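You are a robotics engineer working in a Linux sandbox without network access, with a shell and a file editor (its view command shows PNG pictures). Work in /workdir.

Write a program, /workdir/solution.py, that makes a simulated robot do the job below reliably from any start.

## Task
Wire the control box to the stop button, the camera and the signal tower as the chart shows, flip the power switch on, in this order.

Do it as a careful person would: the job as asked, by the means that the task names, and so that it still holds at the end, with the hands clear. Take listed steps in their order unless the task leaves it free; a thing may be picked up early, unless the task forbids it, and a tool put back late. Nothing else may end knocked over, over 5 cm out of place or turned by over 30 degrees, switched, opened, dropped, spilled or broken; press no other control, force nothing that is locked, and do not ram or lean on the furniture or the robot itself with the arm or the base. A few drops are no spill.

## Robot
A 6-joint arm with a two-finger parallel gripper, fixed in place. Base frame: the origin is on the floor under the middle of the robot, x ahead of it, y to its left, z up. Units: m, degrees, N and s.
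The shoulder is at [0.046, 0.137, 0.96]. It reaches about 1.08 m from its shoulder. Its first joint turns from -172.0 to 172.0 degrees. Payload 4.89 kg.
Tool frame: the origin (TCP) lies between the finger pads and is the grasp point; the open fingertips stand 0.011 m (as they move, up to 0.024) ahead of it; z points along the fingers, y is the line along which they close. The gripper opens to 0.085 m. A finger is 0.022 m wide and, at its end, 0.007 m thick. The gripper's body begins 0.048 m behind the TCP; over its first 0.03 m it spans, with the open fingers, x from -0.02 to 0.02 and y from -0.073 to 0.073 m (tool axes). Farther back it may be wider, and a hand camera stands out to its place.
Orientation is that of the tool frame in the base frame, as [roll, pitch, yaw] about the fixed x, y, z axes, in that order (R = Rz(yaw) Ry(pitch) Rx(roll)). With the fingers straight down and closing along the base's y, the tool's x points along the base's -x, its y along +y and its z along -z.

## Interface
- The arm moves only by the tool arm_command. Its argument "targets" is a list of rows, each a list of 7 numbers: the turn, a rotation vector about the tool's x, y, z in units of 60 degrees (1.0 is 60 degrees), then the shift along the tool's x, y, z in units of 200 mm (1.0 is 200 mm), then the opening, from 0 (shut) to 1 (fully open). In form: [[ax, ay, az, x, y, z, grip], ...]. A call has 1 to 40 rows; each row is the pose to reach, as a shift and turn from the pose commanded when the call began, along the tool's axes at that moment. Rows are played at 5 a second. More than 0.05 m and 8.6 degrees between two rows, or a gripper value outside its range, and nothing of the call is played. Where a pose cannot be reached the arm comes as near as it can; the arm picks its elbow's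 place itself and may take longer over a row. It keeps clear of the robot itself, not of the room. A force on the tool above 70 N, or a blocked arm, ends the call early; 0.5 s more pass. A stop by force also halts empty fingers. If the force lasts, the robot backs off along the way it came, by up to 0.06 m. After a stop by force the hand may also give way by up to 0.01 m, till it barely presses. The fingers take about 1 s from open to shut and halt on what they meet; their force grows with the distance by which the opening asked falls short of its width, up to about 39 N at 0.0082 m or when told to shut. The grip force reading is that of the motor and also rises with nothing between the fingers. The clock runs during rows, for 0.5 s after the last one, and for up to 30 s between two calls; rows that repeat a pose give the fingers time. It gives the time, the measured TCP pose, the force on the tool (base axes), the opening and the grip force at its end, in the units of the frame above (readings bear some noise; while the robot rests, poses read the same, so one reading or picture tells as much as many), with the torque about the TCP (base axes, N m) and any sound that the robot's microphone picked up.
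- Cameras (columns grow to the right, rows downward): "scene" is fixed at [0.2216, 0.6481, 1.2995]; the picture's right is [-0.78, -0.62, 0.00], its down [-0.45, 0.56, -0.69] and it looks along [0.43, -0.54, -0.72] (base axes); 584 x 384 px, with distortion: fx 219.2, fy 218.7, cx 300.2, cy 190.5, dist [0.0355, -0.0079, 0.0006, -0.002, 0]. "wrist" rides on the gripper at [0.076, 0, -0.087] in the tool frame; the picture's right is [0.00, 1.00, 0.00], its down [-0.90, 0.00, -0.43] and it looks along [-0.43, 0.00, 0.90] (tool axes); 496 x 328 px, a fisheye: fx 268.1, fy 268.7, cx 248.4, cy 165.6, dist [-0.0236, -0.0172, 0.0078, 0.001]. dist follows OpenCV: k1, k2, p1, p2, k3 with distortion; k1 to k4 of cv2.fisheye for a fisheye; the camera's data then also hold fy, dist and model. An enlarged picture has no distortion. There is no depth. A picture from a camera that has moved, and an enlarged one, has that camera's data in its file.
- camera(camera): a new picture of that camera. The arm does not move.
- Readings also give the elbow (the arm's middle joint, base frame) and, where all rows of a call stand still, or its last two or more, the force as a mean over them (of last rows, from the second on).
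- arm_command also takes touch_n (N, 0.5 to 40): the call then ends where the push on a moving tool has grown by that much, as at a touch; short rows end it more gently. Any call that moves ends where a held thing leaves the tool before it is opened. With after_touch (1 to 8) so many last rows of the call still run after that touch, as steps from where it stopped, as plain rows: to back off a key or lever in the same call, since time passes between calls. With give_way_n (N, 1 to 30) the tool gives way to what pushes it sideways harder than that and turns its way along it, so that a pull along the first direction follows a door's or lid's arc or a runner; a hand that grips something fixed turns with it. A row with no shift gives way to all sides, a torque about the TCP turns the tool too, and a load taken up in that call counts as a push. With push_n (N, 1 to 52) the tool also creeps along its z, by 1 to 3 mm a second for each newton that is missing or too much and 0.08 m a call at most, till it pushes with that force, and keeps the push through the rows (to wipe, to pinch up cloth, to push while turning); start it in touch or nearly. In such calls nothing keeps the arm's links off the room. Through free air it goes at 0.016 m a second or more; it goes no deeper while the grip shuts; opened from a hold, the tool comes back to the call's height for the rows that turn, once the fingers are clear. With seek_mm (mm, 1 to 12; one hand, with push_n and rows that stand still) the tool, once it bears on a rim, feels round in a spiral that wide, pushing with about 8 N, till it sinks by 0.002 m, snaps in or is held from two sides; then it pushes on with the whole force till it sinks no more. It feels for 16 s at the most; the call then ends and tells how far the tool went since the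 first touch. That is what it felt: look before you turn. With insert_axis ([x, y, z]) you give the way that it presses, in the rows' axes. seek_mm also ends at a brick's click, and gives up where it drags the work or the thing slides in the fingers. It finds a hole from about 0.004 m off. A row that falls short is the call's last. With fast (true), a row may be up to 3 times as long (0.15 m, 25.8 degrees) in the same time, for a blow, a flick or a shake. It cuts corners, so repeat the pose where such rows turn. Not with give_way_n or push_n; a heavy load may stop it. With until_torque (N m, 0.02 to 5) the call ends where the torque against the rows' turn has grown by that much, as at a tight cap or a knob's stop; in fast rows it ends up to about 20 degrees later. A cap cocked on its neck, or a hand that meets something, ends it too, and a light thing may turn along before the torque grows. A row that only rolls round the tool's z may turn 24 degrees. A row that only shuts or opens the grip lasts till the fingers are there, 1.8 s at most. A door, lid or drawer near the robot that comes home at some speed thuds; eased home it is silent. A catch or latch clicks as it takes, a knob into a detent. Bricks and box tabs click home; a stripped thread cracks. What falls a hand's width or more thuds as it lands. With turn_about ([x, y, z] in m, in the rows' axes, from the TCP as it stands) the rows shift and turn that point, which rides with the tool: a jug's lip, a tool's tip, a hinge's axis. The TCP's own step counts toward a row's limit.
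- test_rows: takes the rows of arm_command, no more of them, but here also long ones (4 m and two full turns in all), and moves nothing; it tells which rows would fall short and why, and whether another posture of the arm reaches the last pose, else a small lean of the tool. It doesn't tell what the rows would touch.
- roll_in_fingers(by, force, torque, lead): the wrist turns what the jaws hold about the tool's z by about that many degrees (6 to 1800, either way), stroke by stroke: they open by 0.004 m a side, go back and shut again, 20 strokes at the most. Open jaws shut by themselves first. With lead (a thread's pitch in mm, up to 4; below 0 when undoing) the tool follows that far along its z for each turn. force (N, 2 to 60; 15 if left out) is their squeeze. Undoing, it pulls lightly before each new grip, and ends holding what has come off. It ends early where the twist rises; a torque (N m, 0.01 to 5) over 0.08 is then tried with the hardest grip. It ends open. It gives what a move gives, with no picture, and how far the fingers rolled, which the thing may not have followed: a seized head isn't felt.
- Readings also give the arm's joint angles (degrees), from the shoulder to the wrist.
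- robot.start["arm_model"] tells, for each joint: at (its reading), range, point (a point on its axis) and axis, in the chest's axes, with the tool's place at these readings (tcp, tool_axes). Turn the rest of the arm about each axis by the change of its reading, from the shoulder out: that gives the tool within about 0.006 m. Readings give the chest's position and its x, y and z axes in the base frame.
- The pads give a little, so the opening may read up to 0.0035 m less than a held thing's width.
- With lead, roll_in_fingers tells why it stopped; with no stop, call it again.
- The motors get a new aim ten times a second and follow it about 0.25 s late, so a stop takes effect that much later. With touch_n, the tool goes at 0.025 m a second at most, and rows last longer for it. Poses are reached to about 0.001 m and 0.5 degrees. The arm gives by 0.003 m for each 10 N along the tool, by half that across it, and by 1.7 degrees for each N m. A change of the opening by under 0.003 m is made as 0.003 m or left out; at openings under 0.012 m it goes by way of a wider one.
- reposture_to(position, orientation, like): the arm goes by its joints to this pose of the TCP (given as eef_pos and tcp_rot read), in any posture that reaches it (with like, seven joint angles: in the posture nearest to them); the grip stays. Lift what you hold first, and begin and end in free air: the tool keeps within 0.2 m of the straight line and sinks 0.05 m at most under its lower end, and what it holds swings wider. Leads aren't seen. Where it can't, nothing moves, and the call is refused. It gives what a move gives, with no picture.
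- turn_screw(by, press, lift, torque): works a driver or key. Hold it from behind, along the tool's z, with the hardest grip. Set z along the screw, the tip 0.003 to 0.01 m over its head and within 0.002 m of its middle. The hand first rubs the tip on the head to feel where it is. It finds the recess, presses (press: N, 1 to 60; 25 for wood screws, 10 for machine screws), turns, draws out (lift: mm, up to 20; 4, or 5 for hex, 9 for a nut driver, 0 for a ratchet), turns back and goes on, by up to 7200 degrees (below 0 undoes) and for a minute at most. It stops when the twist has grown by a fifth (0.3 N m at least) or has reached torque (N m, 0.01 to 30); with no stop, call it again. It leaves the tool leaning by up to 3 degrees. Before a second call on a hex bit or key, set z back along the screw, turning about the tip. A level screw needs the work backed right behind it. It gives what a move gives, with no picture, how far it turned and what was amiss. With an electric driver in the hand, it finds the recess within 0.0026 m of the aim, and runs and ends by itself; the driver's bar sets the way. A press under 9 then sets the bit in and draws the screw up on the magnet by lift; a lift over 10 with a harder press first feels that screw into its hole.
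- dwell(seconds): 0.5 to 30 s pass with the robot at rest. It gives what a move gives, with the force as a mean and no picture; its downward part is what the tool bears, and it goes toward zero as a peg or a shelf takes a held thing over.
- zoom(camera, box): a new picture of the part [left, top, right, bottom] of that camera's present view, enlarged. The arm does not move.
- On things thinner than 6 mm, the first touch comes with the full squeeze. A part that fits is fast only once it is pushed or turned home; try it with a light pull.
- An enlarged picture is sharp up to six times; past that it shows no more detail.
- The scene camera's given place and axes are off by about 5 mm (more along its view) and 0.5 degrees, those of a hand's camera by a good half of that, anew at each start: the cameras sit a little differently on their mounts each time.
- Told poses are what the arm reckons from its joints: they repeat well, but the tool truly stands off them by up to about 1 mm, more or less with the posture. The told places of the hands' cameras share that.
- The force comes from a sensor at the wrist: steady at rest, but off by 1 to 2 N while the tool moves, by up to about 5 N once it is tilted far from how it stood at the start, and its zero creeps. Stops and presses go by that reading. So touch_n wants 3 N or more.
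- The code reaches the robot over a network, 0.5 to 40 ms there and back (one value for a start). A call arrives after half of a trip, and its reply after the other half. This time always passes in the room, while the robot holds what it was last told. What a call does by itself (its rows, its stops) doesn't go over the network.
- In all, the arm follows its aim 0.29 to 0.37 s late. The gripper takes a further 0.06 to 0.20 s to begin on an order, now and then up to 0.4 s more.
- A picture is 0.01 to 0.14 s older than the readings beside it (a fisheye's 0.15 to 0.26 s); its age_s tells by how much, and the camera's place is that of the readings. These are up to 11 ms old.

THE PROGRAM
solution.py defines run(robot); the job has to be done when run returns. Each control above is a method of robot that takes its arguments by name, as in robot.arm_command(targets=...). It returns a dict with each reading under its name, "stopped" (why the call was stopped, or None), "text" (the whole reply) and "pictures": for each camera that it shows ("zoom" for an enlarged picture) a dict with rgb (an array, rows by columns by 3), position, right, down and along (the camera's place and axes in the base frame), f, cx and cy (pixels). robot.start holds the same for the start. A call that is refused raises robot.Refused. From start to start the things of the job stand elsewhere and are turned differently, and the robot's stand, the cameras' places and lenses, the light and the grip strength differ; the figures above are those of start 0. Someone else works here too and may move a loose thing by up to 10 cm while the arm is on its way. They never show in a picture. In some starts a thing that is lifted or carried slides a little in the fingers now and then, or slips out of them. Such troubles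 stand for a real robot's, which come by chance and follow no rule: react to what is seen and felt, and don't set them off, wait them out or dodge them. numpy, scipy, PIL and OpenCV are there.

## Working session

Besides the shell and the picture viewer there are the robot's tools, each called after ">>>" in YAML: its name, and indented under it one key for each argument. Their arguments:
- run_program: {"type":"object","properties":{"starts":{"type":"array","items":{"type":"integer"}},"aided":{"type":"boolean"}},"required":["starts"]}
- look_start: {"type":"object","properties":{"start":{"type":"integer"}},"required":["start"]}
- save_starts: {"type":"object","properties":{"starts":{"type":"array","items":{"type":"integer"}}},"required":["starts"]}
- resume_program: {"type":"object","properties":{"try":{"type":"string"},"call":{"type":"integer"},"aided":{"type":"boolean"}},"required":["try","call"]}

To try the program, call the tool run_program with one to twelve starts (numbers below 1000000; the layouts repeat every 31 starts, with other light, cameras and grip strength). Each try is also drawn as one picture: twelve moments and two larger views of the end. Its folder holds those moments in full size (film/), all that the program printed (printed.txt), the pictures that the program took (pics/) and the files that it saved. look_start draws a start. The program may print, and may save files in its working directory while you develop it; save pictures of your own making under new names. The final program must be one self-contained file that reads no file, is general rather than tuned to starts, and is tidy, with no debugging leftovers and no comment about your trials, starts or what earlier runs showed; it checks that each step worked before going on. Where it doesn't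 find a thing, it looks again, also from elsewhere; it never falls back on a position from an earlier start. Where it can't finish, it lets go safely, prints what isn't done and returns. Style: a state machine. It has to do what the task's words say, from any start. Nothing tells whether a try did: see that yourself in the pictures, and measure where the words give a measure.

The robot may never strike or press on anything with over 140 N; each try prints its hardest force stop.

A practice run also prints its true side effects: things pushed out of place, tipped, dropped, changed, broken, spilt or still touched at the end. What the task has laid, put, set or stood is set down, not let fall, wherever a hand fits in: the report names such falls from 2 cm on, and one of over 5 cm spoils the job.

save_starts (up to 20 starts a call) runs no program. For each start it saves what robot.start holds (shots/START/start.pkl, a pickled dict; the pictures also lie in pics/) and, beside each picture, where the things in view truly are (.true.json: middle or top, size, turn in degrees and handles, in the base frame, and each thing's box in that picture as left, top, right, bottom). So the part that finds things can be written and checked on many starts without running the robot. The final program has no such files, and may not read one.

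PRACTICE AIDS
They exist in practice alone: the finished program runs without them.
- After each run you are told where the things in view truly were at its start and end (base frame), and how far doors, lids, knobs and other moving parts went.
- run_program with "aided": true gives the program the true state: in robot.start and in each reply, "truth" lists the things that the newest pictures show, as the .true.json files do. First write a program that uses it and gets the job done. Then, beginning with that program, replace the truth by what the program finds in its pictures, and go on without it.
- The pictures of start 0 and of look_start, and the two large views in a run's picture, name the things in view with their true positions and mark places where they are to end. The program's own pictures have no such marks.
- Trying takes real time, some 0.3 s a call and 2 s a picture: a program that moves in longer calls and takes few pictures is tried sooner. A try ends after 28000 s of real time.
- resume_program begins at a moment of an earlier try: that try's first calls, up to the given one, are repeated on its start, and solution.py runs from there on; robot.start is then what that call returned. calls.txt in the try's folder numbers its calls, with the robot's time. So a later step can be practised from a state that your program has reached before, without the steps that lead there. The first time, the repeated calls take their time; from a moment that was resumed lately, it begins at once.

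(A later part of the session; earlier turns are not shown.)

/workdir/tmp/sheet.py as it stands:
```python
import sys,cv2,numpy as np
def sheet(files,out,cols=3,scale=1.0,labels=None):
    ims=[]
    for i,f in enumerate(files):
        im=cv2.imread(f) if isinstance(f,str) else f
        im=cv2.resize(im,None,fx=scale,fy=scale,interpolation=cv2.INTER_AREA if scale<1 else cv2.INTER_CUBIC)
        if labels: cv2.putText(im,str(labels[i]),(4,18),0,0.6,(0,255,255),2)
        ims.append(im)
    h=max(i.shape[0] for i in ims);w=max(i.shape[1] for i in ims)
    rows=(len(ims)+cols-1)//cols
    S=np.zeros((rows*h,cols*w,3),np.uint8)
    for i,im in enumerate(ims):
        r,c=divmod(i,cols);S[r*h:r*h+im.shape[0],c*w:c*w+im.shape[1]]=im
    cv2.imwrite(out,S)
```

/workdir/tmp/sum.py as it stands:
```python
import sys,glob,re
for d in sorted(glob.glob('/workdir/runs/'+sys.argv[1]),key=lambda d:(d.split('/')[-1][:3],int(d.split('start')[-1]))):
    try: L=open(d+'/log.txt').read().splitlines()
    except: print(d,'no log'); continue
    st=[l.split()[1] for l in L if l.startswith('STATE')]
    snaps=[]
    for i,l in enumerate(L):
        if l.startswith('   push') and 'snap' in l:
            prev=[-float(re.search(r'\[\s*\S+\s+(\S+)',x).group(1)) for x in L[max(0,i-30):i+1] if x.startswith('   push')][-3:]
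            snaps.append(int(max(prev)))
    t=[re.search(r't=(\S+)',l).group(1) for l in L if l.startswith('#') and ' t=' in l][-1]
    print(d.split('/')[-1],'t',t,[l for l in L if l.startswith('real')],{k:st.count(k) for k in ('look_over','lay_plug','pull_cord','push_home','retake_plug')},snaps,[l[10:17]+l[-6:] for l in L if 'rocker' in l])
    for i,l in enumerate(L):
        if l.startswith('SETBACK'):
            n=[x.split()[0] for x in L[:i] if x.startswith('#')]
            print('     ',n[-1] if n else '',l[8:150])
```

```bash
cd /workdir; python3 tmp/sum.py '015_*'; echo; grep -m1 -B14 -A12 'STATE let_go_of_plug' runs/015_start29/log.txt | cut -c1-170; grep -A40 'STATE check_wiring' runs/015_start29/log.txt | grep fit | cut -c1-150
```

```text
015_start2 t 387.6 ['real 461 pics 44'] {'look_over': 9, 'lay_plug': 2, 'pull_cord': 0, 'push_home': 6, 'retake_plug': 0} [9, 18, 17, 15, 21, 16] ['-0.00405 True']
015_start3 t 352.6 ['real 401 pics 42'] {'look_over': 8, 'lay_plug': 1, 'pull_cord': 0, 'push_home': 6, 'retake_plug': 0} [19, 20, 15, 11, 9, 20] ['-0.00347 True']
015_start4 t 418.8 ['real 489 pics 46'] {'look_over': 10, 'lay_plug': 3, 'pull_cord': 0, 'push_home': 6, 'retake_plug': 0} [24, 11, 13, 9, 18, 15] ['-0.00367 True']
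015_start5 t 454.3 ['real 584 pics 48'] {'look_over': 12, 'lay_plug': 3, 'pull_cord': 2, 'push_home': 6, 'retake_plug': 0} [19, 27, 9, 15, 22, 16] ['-0.00374 True']
015_start7 t 439.3 ['real 517 pics 50'] {'look_over': 13, 'lay_plug': 4, 'pull_cord': 0, 'push_home': 6, 'retake_plug': 0} [16, 17, 12, 19, 18, 20] ['-0.00361 True']
      #172 choose a yellow plug is not in sight
      #175 choose a yellow plug is not in sight
015_start11 t 353.2 ['real 407 pics 42'] {'look_over': 8, 'lay_plug': 1, 'pull_cord': 0, 'push_home': 6, 'retake_plug': 0} [17, 9, 16, 19, 15, 13] ['-0.00365 True']
015_start14 t 450.5 ['real 603 pics 48'] {'look_over': 11, 'lay_plug': 3, 'pull_cord': 1, 'push_home': 6, 'retake_plug': 0} [27, 17, 19, 15, 21, 14] ['-0.00397 True']
015_start15 t 468.0 ['real 562 pics 50'] {'look_over': 12, 'lay_plug': 4, 'pull_cord': 0, 'push_home': 6, 'retake_plug': 0} [20, 20, 25, 10, 18, 16] ['-0.00411 True']
      #116 take_plug the fingers came down on something
015_start24 t 407.4 ['real 492 pics 46'] {'look_over': 10, 'lay_plug': 2, 'pull_cord': 1, 'push_home': 6, 'retake_plug': 0} [16, 15, 18, 20, 22, 19] ['-0.00403 True']
015_start26 t 474.5 ['real 583 pics 55'] {'look_over': 17, 'lay_plug': 4, 'pull_cord': 0, 'push_home': 6, 'retake_plug': 0} [15, 25, 14, 17, 17, 16] ['-0.00337 True']
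      #65 take_plug the fingers came down on something
      #154 choose a yellow plug is not in sight
      #157 choose a yellow plug is not in sight
      #174 plan_grasp there is no room to take the yellow lead
      #177 choose a yellow plug is not in sight
      #180 choose a yellow plug is not in sight
015_start27 t 457.5 ['real 598 pics 48'] {'look_over': 11, 'lay_plug': 4, 'pull_cord': 0, 'push_home': 6, 'retake_plug': 0} [15, 22, 8, 18, 17, 25] ['-0.00346 True']
015_start29 t 568.2 ['real 742 pics 57'] {'look_over': 19, 'lay_plug': 5, 'pull_cord': 4, 'push_home': 6, 'retake_plug': 0} [10, 16, 12, 17, 16, 16] ['-0.00325 True']
      #22 plan_grasp there is no room to take the blue lead
      #26 plan_grasp there is no room to take the blue lead
      #29 plan_grasp there is no room to take the blue lead

   held [  1.    1.3 -21.2] -19.7
   socket [-0.6  0.   0.4]
STATE push_home
#57 t=106.0 rows=3 p=[0.2298, 0.6514, 0.8003] r=[179.8, 19.6, -90.1] F=[-0.1, 0.5, -0.9] w=0.016 j7=-28.1 el=107.2   
#58 t=107.5 rows=4 p=[0.2295, 0.6557, 0.8003] r=[179.8, 19.6, -90.1] F=[0.13, 0.74, -0.34] w=0.016 j7=-27.9 el=106.5   
   miss [ 0.  -0.  -0.1]
#59 t=109.1 rows=5 p=[0.2299, 0.6593, 0.8001] r=[179.8, 19.6, -90.1] F=[0.23, 0.05, -0.28] w=0.016 j7=-27.8 el=105.8   
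   push 0.0 0.2 [ 0.1 -0.7  0.1]  TRUE-est [-1.3 -1.4  0.6] dh=0.0 tilt=89 pitch=-0.1
#60 t=110.8 rows=5 p=[0.2296, 0.6622, 0.7999] r=[179.9, 19.2, -90.1] F=[1.25, -3.45, -2.28] w=0.016 j7=-27.5 el=105.0   
   push 4.0 2.9 [ 1.1 -4.2 -1.9]  TRUE-est [-1.1 -1.7  0.9] dh=0.0 tilt=89 pitch=-0.5
#61 t=112.4 rows=5 p=[0.2298, 0.6649, 0.7997] r=[179.9, 19.1, -90.1] F=[1.3, -9.64, -0.16] w=0.016 j7=-27.4 el=104.5   
   push 8.0 5.6 [  1.2 -10.4   0.2]  TRUE-est [-0.8 -1.5  1.1] dh=0.0 tilt=89 pitch=-0.6
#62 t=114.0 rows=5 p=[0.23, 0.6686, 0.7996] r=[179.8, 19.1, -90.1] F=[-0.31, -9.26, -0.19] w=0.016 j7=-27.3 el=103.8 snap  
   push 12.0 9.3 [ -0.5 -10.    0.2] snap TRUE-est [-1.5 -1.3  0.2] dh=0.0 tilt=89 pitch=-0.6
STATE let_go_of_plug
#63 t=115.3 rows=3 p=[0.2299, 0.6685, 0.7994] r=[179.9, 19.4, -90.1] F=[0.61, -3.59, -1.22] w=0.016 j7=-27.3 el=104.0   
#64 t=117.5 rows=4 p=[0.2299, 0.6685, 0.7995] r=[179.9, 19.3, -90.1] F=[-0.23, 0.66, -0.52] w=0.0304 j7=-27.3 el=104.0   
#65 t=119.8 rows=8 p=[0.2302, 0.649, 0.8599] r=[179.9, 19.8, -90.1] F=[0.21, 1.13, -0.41] w=0.0304 j7=-28.2 el=106.2   
STATE inspect_socket
#66 zoom
   fit red 0.97 [-265.3  -18.7   40.1] 89.5 moved [-0.2  0.4  0. ] TRUE-est [-0.9 -1.6 -0.1] dh=0.5 tilt=89 pitch=-0.1
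STATE look_over
#67 t=122.9 rows=12 p=[0.5139, 0.5823, 1.0265] r=[-180.0, -5.4, -89.9] F=[0.42, -0.22, 0.41] w=0.0851 j7=-47.1 el=57.4   
#68 camera
   plug? red [ 0.032 -0.082] 10.0 1.24 [12, 1]
   plug? blue [-0.078 -0.128] 210.0 1.34 [12, 1]
   plug? blue [ 0.308 -0.028] 0.0 1.2 [12, 1]
   fit yellow 0.97 [264.8 -18.   40. ] 90.1 moved [0.6 0.2 0. ] TRUE-est [-0.3 -1.5  0. ] dh=-0.2 tilt=89 pitch=0.2
   fit blue 0.9 [139.7 -18.2  40.1] 89.7 moved [0.3 0.3 0. ] TRUE-est [-1.  -1.6 -0.1] dh=0.2 tilt=91 pitch=0.3
   fit yellow 0.96 [  9.5 -18.2  40. ] 90.2 moved [0.2 0.5 0. ] TRUE-est [ 0.2 -1.8  0. ] dh=-0.2 tilt=90 pitch=0.1
   fit blue 0.95 [-40.5 -19.2  39.9] 89.9 moved [-0.7  0.6 -0. ] TRUE-est [ 0.2 -1.9  0.2] dh=0.0 tilt=91 pitch=-0.2
   fit red 0.97 [-140.2  -17.9   40. ] 89.5 moved [0.6 0.  0. ] TRUE-est [ 0.1 -1.5  0. ] dh=0.4 tilt=90 pitch=0.1
   fit red 0.97 [-265.7  -19.5   40.2] 89.9 moved [-0.9  0.8  0. ] TRUE-est [-0.2 -2.1 -0.1] dh=0.0 tilt=91 pitch=0.1
```

```bash
cd /workdir && python3 - <<'E'
import sys,glob;sys.path[:0]=['tmp']
from sheet import sheet
def m(r,a,b): return [f for f in sorted(glob.glob(f'runs/015_start{r}/map*.jpg')) if a<=int(f[-7:-4])<=b]
sheet(m(7,140,195)[:6]+m(26,130,200)[:9]+m(15,105,116)+m(26,55,65),'tmp/a.png',3,0.62)
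E
grep -E 'plug\?|map|SETBACK|STATE (lay|pull|carry)' runs/015_start7/log.txt | grep -B8 -A10 SETBACK | cut -c1-150 | head -40; grep -E 'plug\?|map|SETBACK|STATE (lay|pull|carry)' runs/015_start26/log.txt | grep -B8 -A3 'SETBACK choose' | cut -c1-150 | head -50
```

```text
STATE carry_to_socket
   plug? blue [ 0.29  -0.166] 0.0 1.34 [12, 1]
   plug? yellow [ 0.392 -0.23 ] 350.0 1.17 [12, 1]
   plug? yellow [-0.074 -0.244] 180.0 0.72 [12, 1]
   map ['STOP', 'OUT', 'CAM'] {'red': [], 'blue': [(290, -165, 0)], 'yellow': [(-73, -243, 180), (392, -229, -10)]}
STATE carry_to_socket
   plug? yellow [ 0.39 -0.23] 350.0 1.21 [12, 1]
   map ['STOP', 'OUT', 'CAM', 'NET'] {'red': [], 'blue': [], 'yellow': [(390, -229, -10)]}
SETBACK choose a yellow plug is not in sight
   plug? yellow [-0.074 -0.244] 180.0 0.75 [12, 1]
   map ['STOP', 'OUT', 'CAM', 'NET'] {'red': [], 'blue': [], 'yellow': [(-73, -243, 180)]}
SETBACK choose a yellow plug is not in sight
   plug? yellow [ 0.388 -0.23 ] 350.0 1.29 [12, 1]
   plug? yellow [-0.076 -0.244] 180.0 0.89 [12, 1]
   map ['STOP', 'OUT', 'CAM', 'NET'] {'red': [], 'blue': [], 'yellow': [(-75, -243, 180), (388, -229, -10)]}
STATE carry_to_socket
   plug? yellow [ 0.384 -0.23 ] 350.0 1.22 [12, 1]
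   map ['STOP', 'OUT', 'CAM', 'NET', 'LAMP'] {'red': [], 'blue': [], 'yellow': [(384, -229, -10)]}
STATE carry_to_socket
   map ['STOP', 'OUT', 'CAM', 'NET', 'LAMP', 'IN'] {'red': [], 'blue': [], 'yellow': []}
   map ['OUT', 'STOP'] {'red': [], 'blue': [(-57, -157, 180), (344, -129, 0)], 'yellow': [(368, -185, -10)]}
STATE carry_to_socket
   plug? blue [ 0.298 -0.138] 10.0 1.33 [12, 1]
   plug? yellow [ 0.368 -0.186] 350.0 1.19 [12, 1]
   map ['OUT', 'STOP', 'CAM'] {'red': [], 'blue': [(298, -137, 9)], 'yellow': [(368, -185, -10)]}
STATE carry_to_socket
   plug? yellow [ 0.368 -0.186] 350.0 1.19 [12, 1]
   map ['OUT', 'STOP', 'CAM', 'NET'] {'red': [], 'blue': [], 'yellow': [(368, -185, -10)]}
SETBACK choose a yellow plug is not in sight
   plug? yellow [-0.09  -0.116] 170.0 0.98 [12, 1]
   map ['OUT', 'STOP', 'CAM', 'NET'] {'red': [], 'blue': [], 'yellow': [(-89, -115, 170)]}
SETBACK choose a yellow plug is not in sight
   plug? yellow [ 0.366 -0.186] 350.0 1.33 [12, 1]
   plug? yellow [-0.094 -0.114] 170.0 0.84 [12, 1]
   map ['OUT', 'STOP', 'CAM', 'NET'] {'red': [], 'blue': [], 'yellow': [(-93, -113, 170), (366, -185, -10)]}
STATE lay_plug
   plug? yellow [ 0.392 -0.242] 350.0 1.29 [12, 1]
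   plug? yellow [0.354 0.07 ] 60.0 0.85 [12, 1]
   map ['OUT', 'STOP', 'CAM', 'NET'] {'red': [], 'blue': [], 'yellow': [(354, 70, 59), (392, -241, -10)]}
SETBACK plan_grasp there is no room to take the yellow lead
   plug? yellow [ 0.39 -0.24] 0.0 1.13 [12, 1]
   map ['OUT', 'STOP', 'CAM', 'NET'] {'red': [], 'blue': [], 'yellow': [(390, -239, 0)]}
SETBACK choose a yellow plug is not in sight
   plug? yellow [-0.05  -0.122] 160.0 1.07 [12, 1]
   map ['OUT', 'STOP', 'CAM', 'NET'] {'red': [], 'blue': [], 'yellow': [(-49, -121, 160)]}
SETBACK choose a yellow plug is not in sight
   plug? yellow [ 0.392 -0.242] 350.0 1.29 [12, 1]
   plug? yellow [-0.054 -0.12 ] 160.0 0.85 [9, 1]
   map ['OUT', 'STOP', 'CAM', 'NET'] {'red': [], 'blue': [], 'yellow': [(-53, -119, 160), (392, -241, -10)]}
```

View /workdir/tmp/a.png

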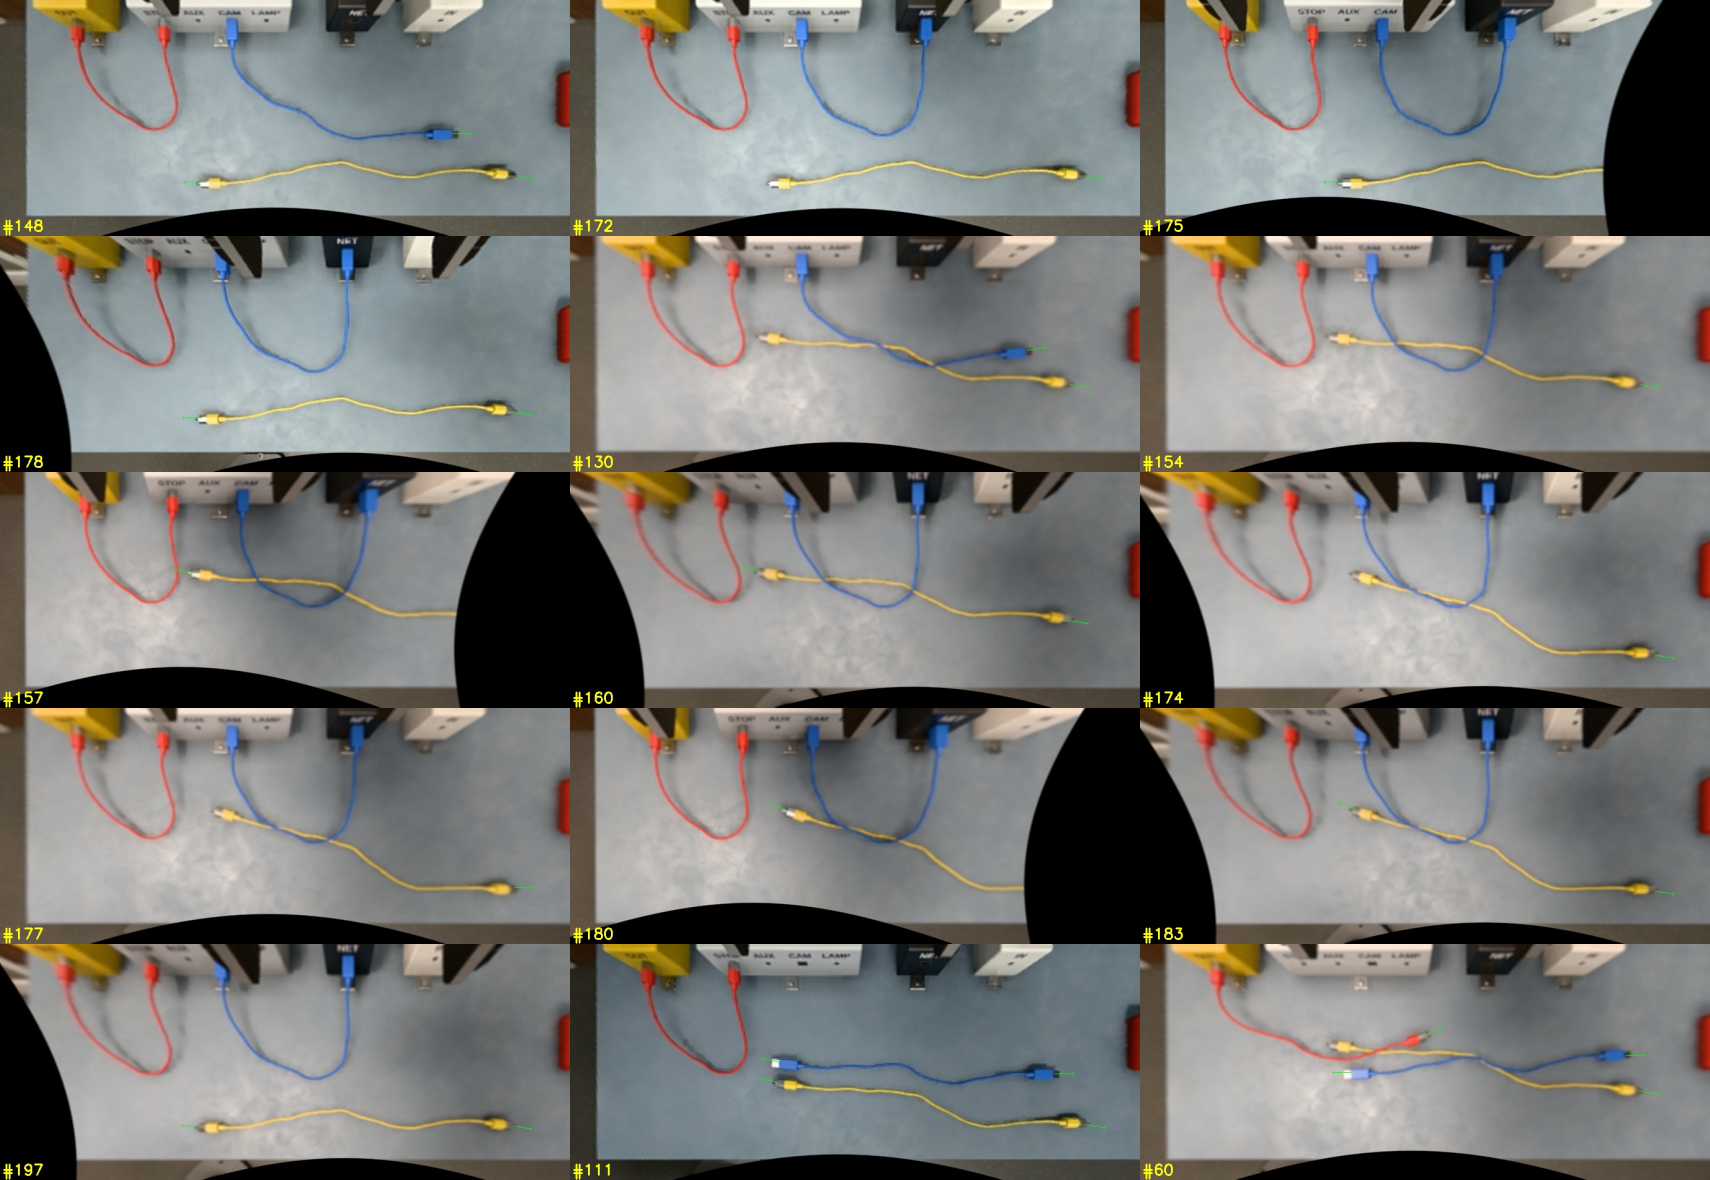

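```bash
cd /workdir && python3 - <<'E'
import sys,glob;sys.path[:0]=['tmp']
from sheet import sheet
def m(r,a,b): return [f for f in sorted(glob.glob(f'runs/015_start{r}/map*.jpg')) if a<=int(f[-7:-4])<=b]
sheet(m(29,20,200)[:15],'tmp/a.png',3,0.6)
E
grep -E 'map|SETBACK|STATE (lay|pull|carry)|tug' runs/015_start29/log.txt | cut -c1-170 | head -44
```

```text
   map [] {'red': [(-243, -99, -170), (110, -57, 9)], 'blue': [(-205, -49, 180), (198, -39, 0)], 'yellow': [(-91, -179, 180), (374, -211, -10)]}
   map [] {'red': [(-245, -99, -170), (108, -61, 0)], 'blue': [(-205, -51, 180), (198, -39, 0)], 'yellow': [(-91, -179, 180), (376, -211, -10)]}
SETBACK plan_grasp there is no room to take the blue lead
   map [] {'red': [(-241, -99, -170), (116, -57, 9)], 'blue': [(-203, -51, 180), (202, -39, 0)], 'yellow': [(-89, -181, 180)]}
SETBACK plan_grasp there is no room to take the blue lead
   map [] {'red': [(-249, -97, 180), (108, -57, 9)], 'blue': [(-211, -47, 170), (196, -35, 9)], 'yellow': [(-97, -179, 180), (372, -211, -10)]}
SETBACK plan_grasp there is no room to take the blue lead
   map [] {'red': [(-245, -99, -170), (110, -57, 9)], 'blue': [(-205, -49, 180), (198, -39, 0)], 'yellow': [(-93, -179, 180), (376, -211, -10)]}
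STATE lay_plug
   map [] {'red': [(-245, -99, -170), (110, -59, 0)], 'blue': [(-75, -127, -170), (312, -29, -10)], 'yellow': [(-91, -179, 180), (376, -211, -10)]}
STATE carry_to_socket
   map ['OUT'] {'red': [(32, -81, 9)], 'blue': [(-77, -127, -149), (308, -27, 0)], 'yellow': [(-93, -179, 180), (376, -211, -10)]}
STATE lay_plug
   map ['OUT'] {'red': [(-21, -129, 19)], 'blue': [(-133, -181, -149), (242, -39, 9)], 'yellow': [(-93, -179, 180), (376, -211, -10)]}
STATE pull_cord
   tug blue [ 0.006 -0.092  0.024] [ 0.041 -0.112  0.024]
   map ['OUT'] {'red': [(-23, -127, 19)], 'blue': [(-117, -163, -170), (268, -31, 19)], 'yellow': [(-77, -169, 170), (380, -207, 0)]}
STATE pull_cord
   tug blue [ 0.029 -0.116  0.024] [ 0.049 -0.081  0.024]
   map ['OUT'] {'red': [(-21, -127, 19)], 'blue': [(-89, -145, -160), (296, -23, 9)], 'yellow': [(-77, -171, 170), (382, -209, -10)]}
STATE lay_plug
   map ['OUT'] {'red': [(-55, -91, 29)], 'blue': [(-89, -145, -160), (294, -25, 9)], 'yellow': [(-77, -171, 180), (384, -209, -10)]}
STATE carry_to_socket
   map ['OUT', 'STOP'] {'red': [], 'blue': [(-89, -145, -160), (294, -23, 9)], 'yellow': [(-77, -171, 180), (382, -209, -10)]}
STATE pull_cord
   tug yellow [-0.032 -0.174  0.024] [ 0.008 -0.174  0.024]
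   map ['OUT', 'STOP'] {'red': [], 'blue': [(-89, -145, -160), (296, -23, 9)], 'yellow': [(-37, -173, 180), (412, -209, 9)]}
STATE lay_plug
   map ['OUT', 'STOP'] {'red': [], 'blue': [(-89, -145, -160), (294, -25, 9)], 'yellow': [(-43, -173, -170), (396, -241, -10)]}
STATE lay_plug
   map ['OUT', 'STOP'] {'red': [], 'blue': [(-87, -145, -160), (294, -25, 9)], 'yellow': [(-75, -243, 180), (390, -241, -10)]}
STATE carry_to_socket
   map ['OUT', 'STOP', 'CAM'] {'red': [], 'blue': [(280, -33, 29)], 'yellow': [(-75, -243, 180), (390, -241, -10)]}
STATE pull_cord
   tug blue [ 0.238 -0.061  0.026] [ 0.188 -0.147  0.026]
   map ['OUT', 'STOP', 'CAM'] {'red': [], 'blue': [(226, -115, 40)], 'yellow': [(-75, -243, 180), (390, -241, -10)]}
STATE carry_to_socket
   map ['OUT', 'STOP', 'CAM', 'NET'] {'red': [], 'blue': [], 'yellow': [(-75, -243, 180), (390, -241, -10)]}
STATE carry_to_socket
   map ['OUT', 'STOP', 'CAM', 'NET', 'LAMP'] {'red': [], 'blue': [], 'yellow': [(380, -239, -10)]}
STATE carry_to_socket
   map ['OUT', 'STOP', 'CAM', 'NET', 'LAMP', 'IN'] {'red': [], 'blue': [], 'yellow': []}
```

View /workdir/tmp/a.png

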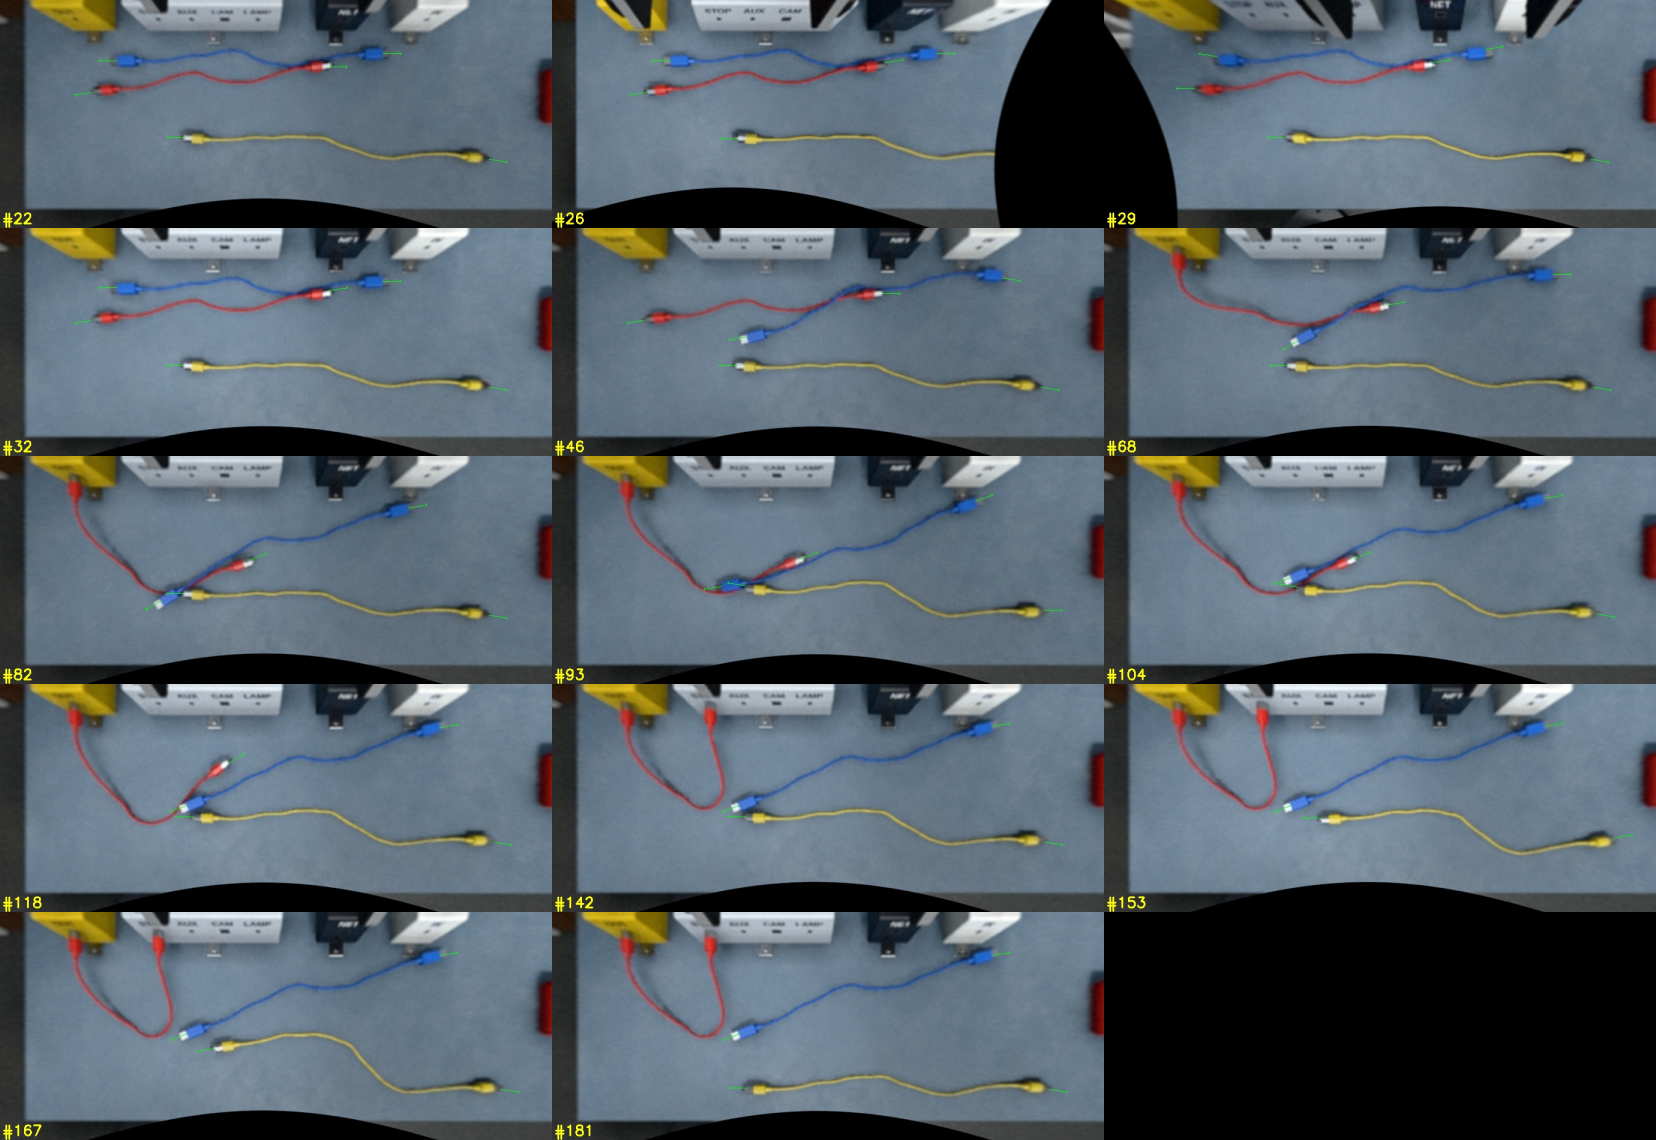

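```bash
cd /workdir && for r in 015_start15 015_start26 014_start19; do grep -B9 -A22 'SETBACK take_plug' runs/$r/log.txt | grep -E 'fit|short|SETB|w=0.0(2|3)|map' | cut -c1-135; echo; done; python3 - <<'E'
import sys,glob;sys.path[:0]=['tmp']
from sheet import sheet
def m(r,a,b): return [f for f in sorted(glob.glob(f'runs/{r}/fit*.jpg')) if a<=int(f[-7:-4])<=b]
sheet(m('015_start15',111,125)+m('015_start26',60,75)+m('014_start19',111,125),'tmp/a.png',6,0.55)
E
```

```text
#112 t=220.8 rows=15 p=[0.4355, 0.517, 0.8254] r=[-179.8, 20.0, -10.1] F=[-0.16, -0.72, -0.95] w=0.0224 j7=-135.3 el=89.6   
   fit yellow 0.95 [ -66.9 -176.7    7.8] 172.5 moved [0.8 0.9 0.4] TRUE-est [ 0.2 -1.4  0.8] dh=0.5 tilt=90 pitch=1.0
#114 t=222.1 rows=2 p=[0.4345, 0.5171, 0.7956] r=[-179.8, 19.9, -7.4] F=[0.1, -1.3, -0.7] w=0.0296 j7=-137.8 el=90.1   
#115 t=223.5 rows=2 p=[0.4345, 0.5171, 0.7774] r=[-179.8, 19.9, -7.4] F=[-0.6, -1.3, -0.3] w=0.0296 j7=-137.8 el=90.6   
#116 t=225.4 rows=8 p=[0.4345, 0.5168, 0.7709] r=[-179.7, 19.9, -7.4] F=[-0.2, -1.1, -0.2] w=0.0296 j7=-137.8 el=90.8  stopped in row 7
   short 4.9
SETBACK take_plug the fingers came down on something
#117 t=227.1 rows=4 p=[0.4345, 0.5168, 0.771] r=[-179.7, 19.9, -7.4] F=[-0.1, -1.05, -0.68] w=0.0396 j7=-137.8 el=90.8   
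#118 t=228.4 rows=3 p=[0.4341, 0.5169, 0.8291] r=[-179.7, 19.9, -7.4] F=[-0.4, -1.0, -1.6] w=0.0396 j7=-137.8 el=89.1   
   map ['STOP', 'OUT'] {'red': [], 'blue': [(-63, -139, 170), (340, -157, 0)], 'yellow': [(-65, -175, 170), (394, -237, -10)]}
#121 t=236.7 rows=15 p=[0.4354, 0.5174, 0.8255] r=[-179.9, 19.9, -9.8] F=[0.09, -1.2, -0.77] w=0.0304 j7=-135.6 el=89.5   
   fit yellow 0.95 [ -66.9 -176.9    7.9] 172.7 moved [0.7 1.  0.5] TRUE-est [ 0.2 -1.5  0.6] dh=0.3 tilt=90 pitch=1.7
#123 t=238.0 rows=2 p=[0.4343, 0.5169, 0.7959] r=[-179.9, 19.9, -7.4] F=[-0.6, -1.0, -0.5] w=0.0304 j7=-137.7 el=90.0   
#124 t=239.4 rows=2 p=[0.4344, 0.5167, 0.7778] r=[-179.9, 19.9, -7.4] F=[-0.2, -1.3, -0.4] w=0.0304 j7=-137.7 el=90.6   
#125 t=241.8 rows=8 p=[0.4342, 0.5166, 0.765] r=[180.0, 19.9, -7.4] F=[-0.1, -0.6, -0.2] w=0.0304 j7=-137.7 el=90.8  stopped in row 8: 
   short -1.0

#61 t=112.6 rows=13 p=[0.5107, 0.5879, 0.827] r=[-179.9, 20.0, -160.1] F=[0.31, 0.85, 0.87] w=0.0223 j7=23.6 el=92.0   
   fit red 0.97 [  22.3 -104.3    7.9] 19.4 moved [ 0.2 -0.3  0.5] TRUE-est [-0.8 -0.3 -0.1] dh=-1.4 tilt=89 pitch=0.6
#63 t=113.8 rows=2 p=[0.5105, 0.5879, 0.7966] r=[-179.8, 19.9, -160.6] F=[0.8, 1.3, 0.5] w=0.0223 j7=24.2 el=92.5   
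#64 t=115.2 rows=2 p=[0.5106, 0.5877, 0.7785] r=[-179.9, 20.0, -160.6] F=[-0.1, 1.1, 0.8] w=0.0223 j7=24.2 el=92.6   
#65 t=117.2 rows=8 p=[0.5105, 0.5879, 0.77] r=[-179.8, 20.0, -160.6] F=[0.5, 0.9, 1.6] w=0.0223 j7=24.2 el=92.6  stopped in row 8: the 
   short 3.1
SETBACK take_plug the fingers came down on something
#66 t=119.1 rows=4 p=[0.5106, 0.5879, 0.77] r=[-179.8, 20.0, -160.6] F=[0.21, 0.61, 1.32] w=0.0324 j7=24.2 el=92.6   
#67 t=120.3 rows=3 p=[0.5101, 0.5877, 0.8301] r=[-179.8, 19.9, -160.6] F=[0.3, 0.7, 0.5] w=0.0324 j7=24.2 el=91.9   
   map ['OUT'] {'red': [(24, -103, 19)], 'blue': [(-59, -157, 180), (344, -129, 0)], 'yellow': [(-91, -115, 170), (368, -185, -10)]}
#70 t=128.1 rows=13 p=[0.5168, 0.5892, 0.8306] r=[179.9, 5.1, -160.1] F=[0.03, 0.62, 0.87] w=0.0305 j7=22.4 el=80.6   
   fit red 0.98 [  22.3 -104.5    7.7] 19.2 moved [-1.8  0.1  0.3] TRUE-est [-0.7 -0.1  0.2] dh=-1.1 tilt=89 pitch=-0.9
#72 t=129.3 rows=2 p=[0.5148, 0.589, 0.8004] r=[179.9, 5.1, -161.0] F=[0.3, 0.3, 0.8] w=0.0305 j7=23.5 el=81.7   
#73 t=130.7 rows=2 p=[0.5151, 0.589, 0.7824] r=[179.9, 5.1, -161.0] F=[0.1, 0.3, 1.0] w=0.0305 j7=23.4 el=82.1   
#74 t=132.5 rows=6 p=[0.5148, 0.5885, 0.7708] r=[179.9, 5.1, -161.0] F=[0.6, 1.1, 0.5] w=0.0305 j7=23.4 el=82.3   

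#112 t=222.6 rows=12 p=[0.4537, 0.5518, 0.8266] r=[179.9, 20.2, -30.1] F=[-0.09, 0.63, 0.39] w=0.0299 j7=-114.9 el=87.8   
   fit yellow 0.94 [-47.5 -91.4   7.8] 155.6 moved [0.7 2.  0.4] TRUE-est [-0.9 -0.2  0. ] dh=-0.7 tilt=90 pitch=0.6
#114 t=223.9 rows=2 p=[0.4533, 0.5507, 0.7969] r=[179.9, 20.2, -24.2] F=[0.1, 0.2, 0.0] w=0.0299 j7=-120.7 el=87.1   
#115 t=225.3 rows=2 p=[0.4533, 0.5514, 0.7785] r=[179.9, 20.2, -24.2] F=[0.3, 0.2, 0.7] w=0.0299 j7=-120.6 el=87.4   
#116 t=227.1 rows=8 p=[0.453, 0.5517, 0.7718] r=[179.8, 20.2, -24.3] F=[0.3, 0.3, 1.2] w=0.0299 j7=-120.6 el=87.5  stopped in row 6: th
   short 4.9
SETBACK take_plug the fingers came down on something
#117 t=229.0 rows=4 p=[0.453, 0.5517, 0.7718] r=[179.8, 20.2, -24.3] F=[0.13, 0.2, 0.63] w=0.0399 j7=-120.6 el=87.5   
#118 t=230.3 rows=3 p=[0.4529, 0.5507, 0.8302] r=[179.9, 20.1, -24.3] F=[0.1, 0.1, -0.5] w=0.0399 j7=-120.6 el=86.1   
   map ['OUT', 'STOP'] {'red': [], 'blue': [(-61, -125, 170), (342, -157, 0)], 'yellow': [(-45, -89, 150), (394, -235, -10)]}
#121 t=237.7 rows=12 p=[0.4543, 0.5519, 0.8264] r=[-180.0, 20.2, -30.0] F=[0.01, 0.5, 0.51] w=0.0296 j7=-115.0 el=87.8   
   fit yellow 0.94 [-47.6 -91.7   7.9] 156.8 moved [0.6 2.2 0.5] TRUE-est [-0.9 -0.6 -0.1] dh=-1.8 tilt=90 pitch=1.5
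#123 t=238.9 rows=2 p=[0.4536, 0.5509, 0.797] r=[180.0, 20.2, -23.2] F=[-0.2, 0.2, 0.4] w=0.0296 j7=-121.7 el=86.8   
#124 t=240.3 rows=2 p=[0.453, 0.551, 0.7789] r=[180.0, 20.2, -23.2] F=[0.1, 0.4, -0.2] w=0.0296 j7=-121.6 el=87.3   
#125 t=242.7 rows=8 p=[0.453, 0.5509, 0.766] r=[180.0, 20.2, -23.2] F=[0.1, 0.4, 0.6] w=0.0296 j7=-121.6 el=87.6  stopped in row 8: the
   short -0.9
```

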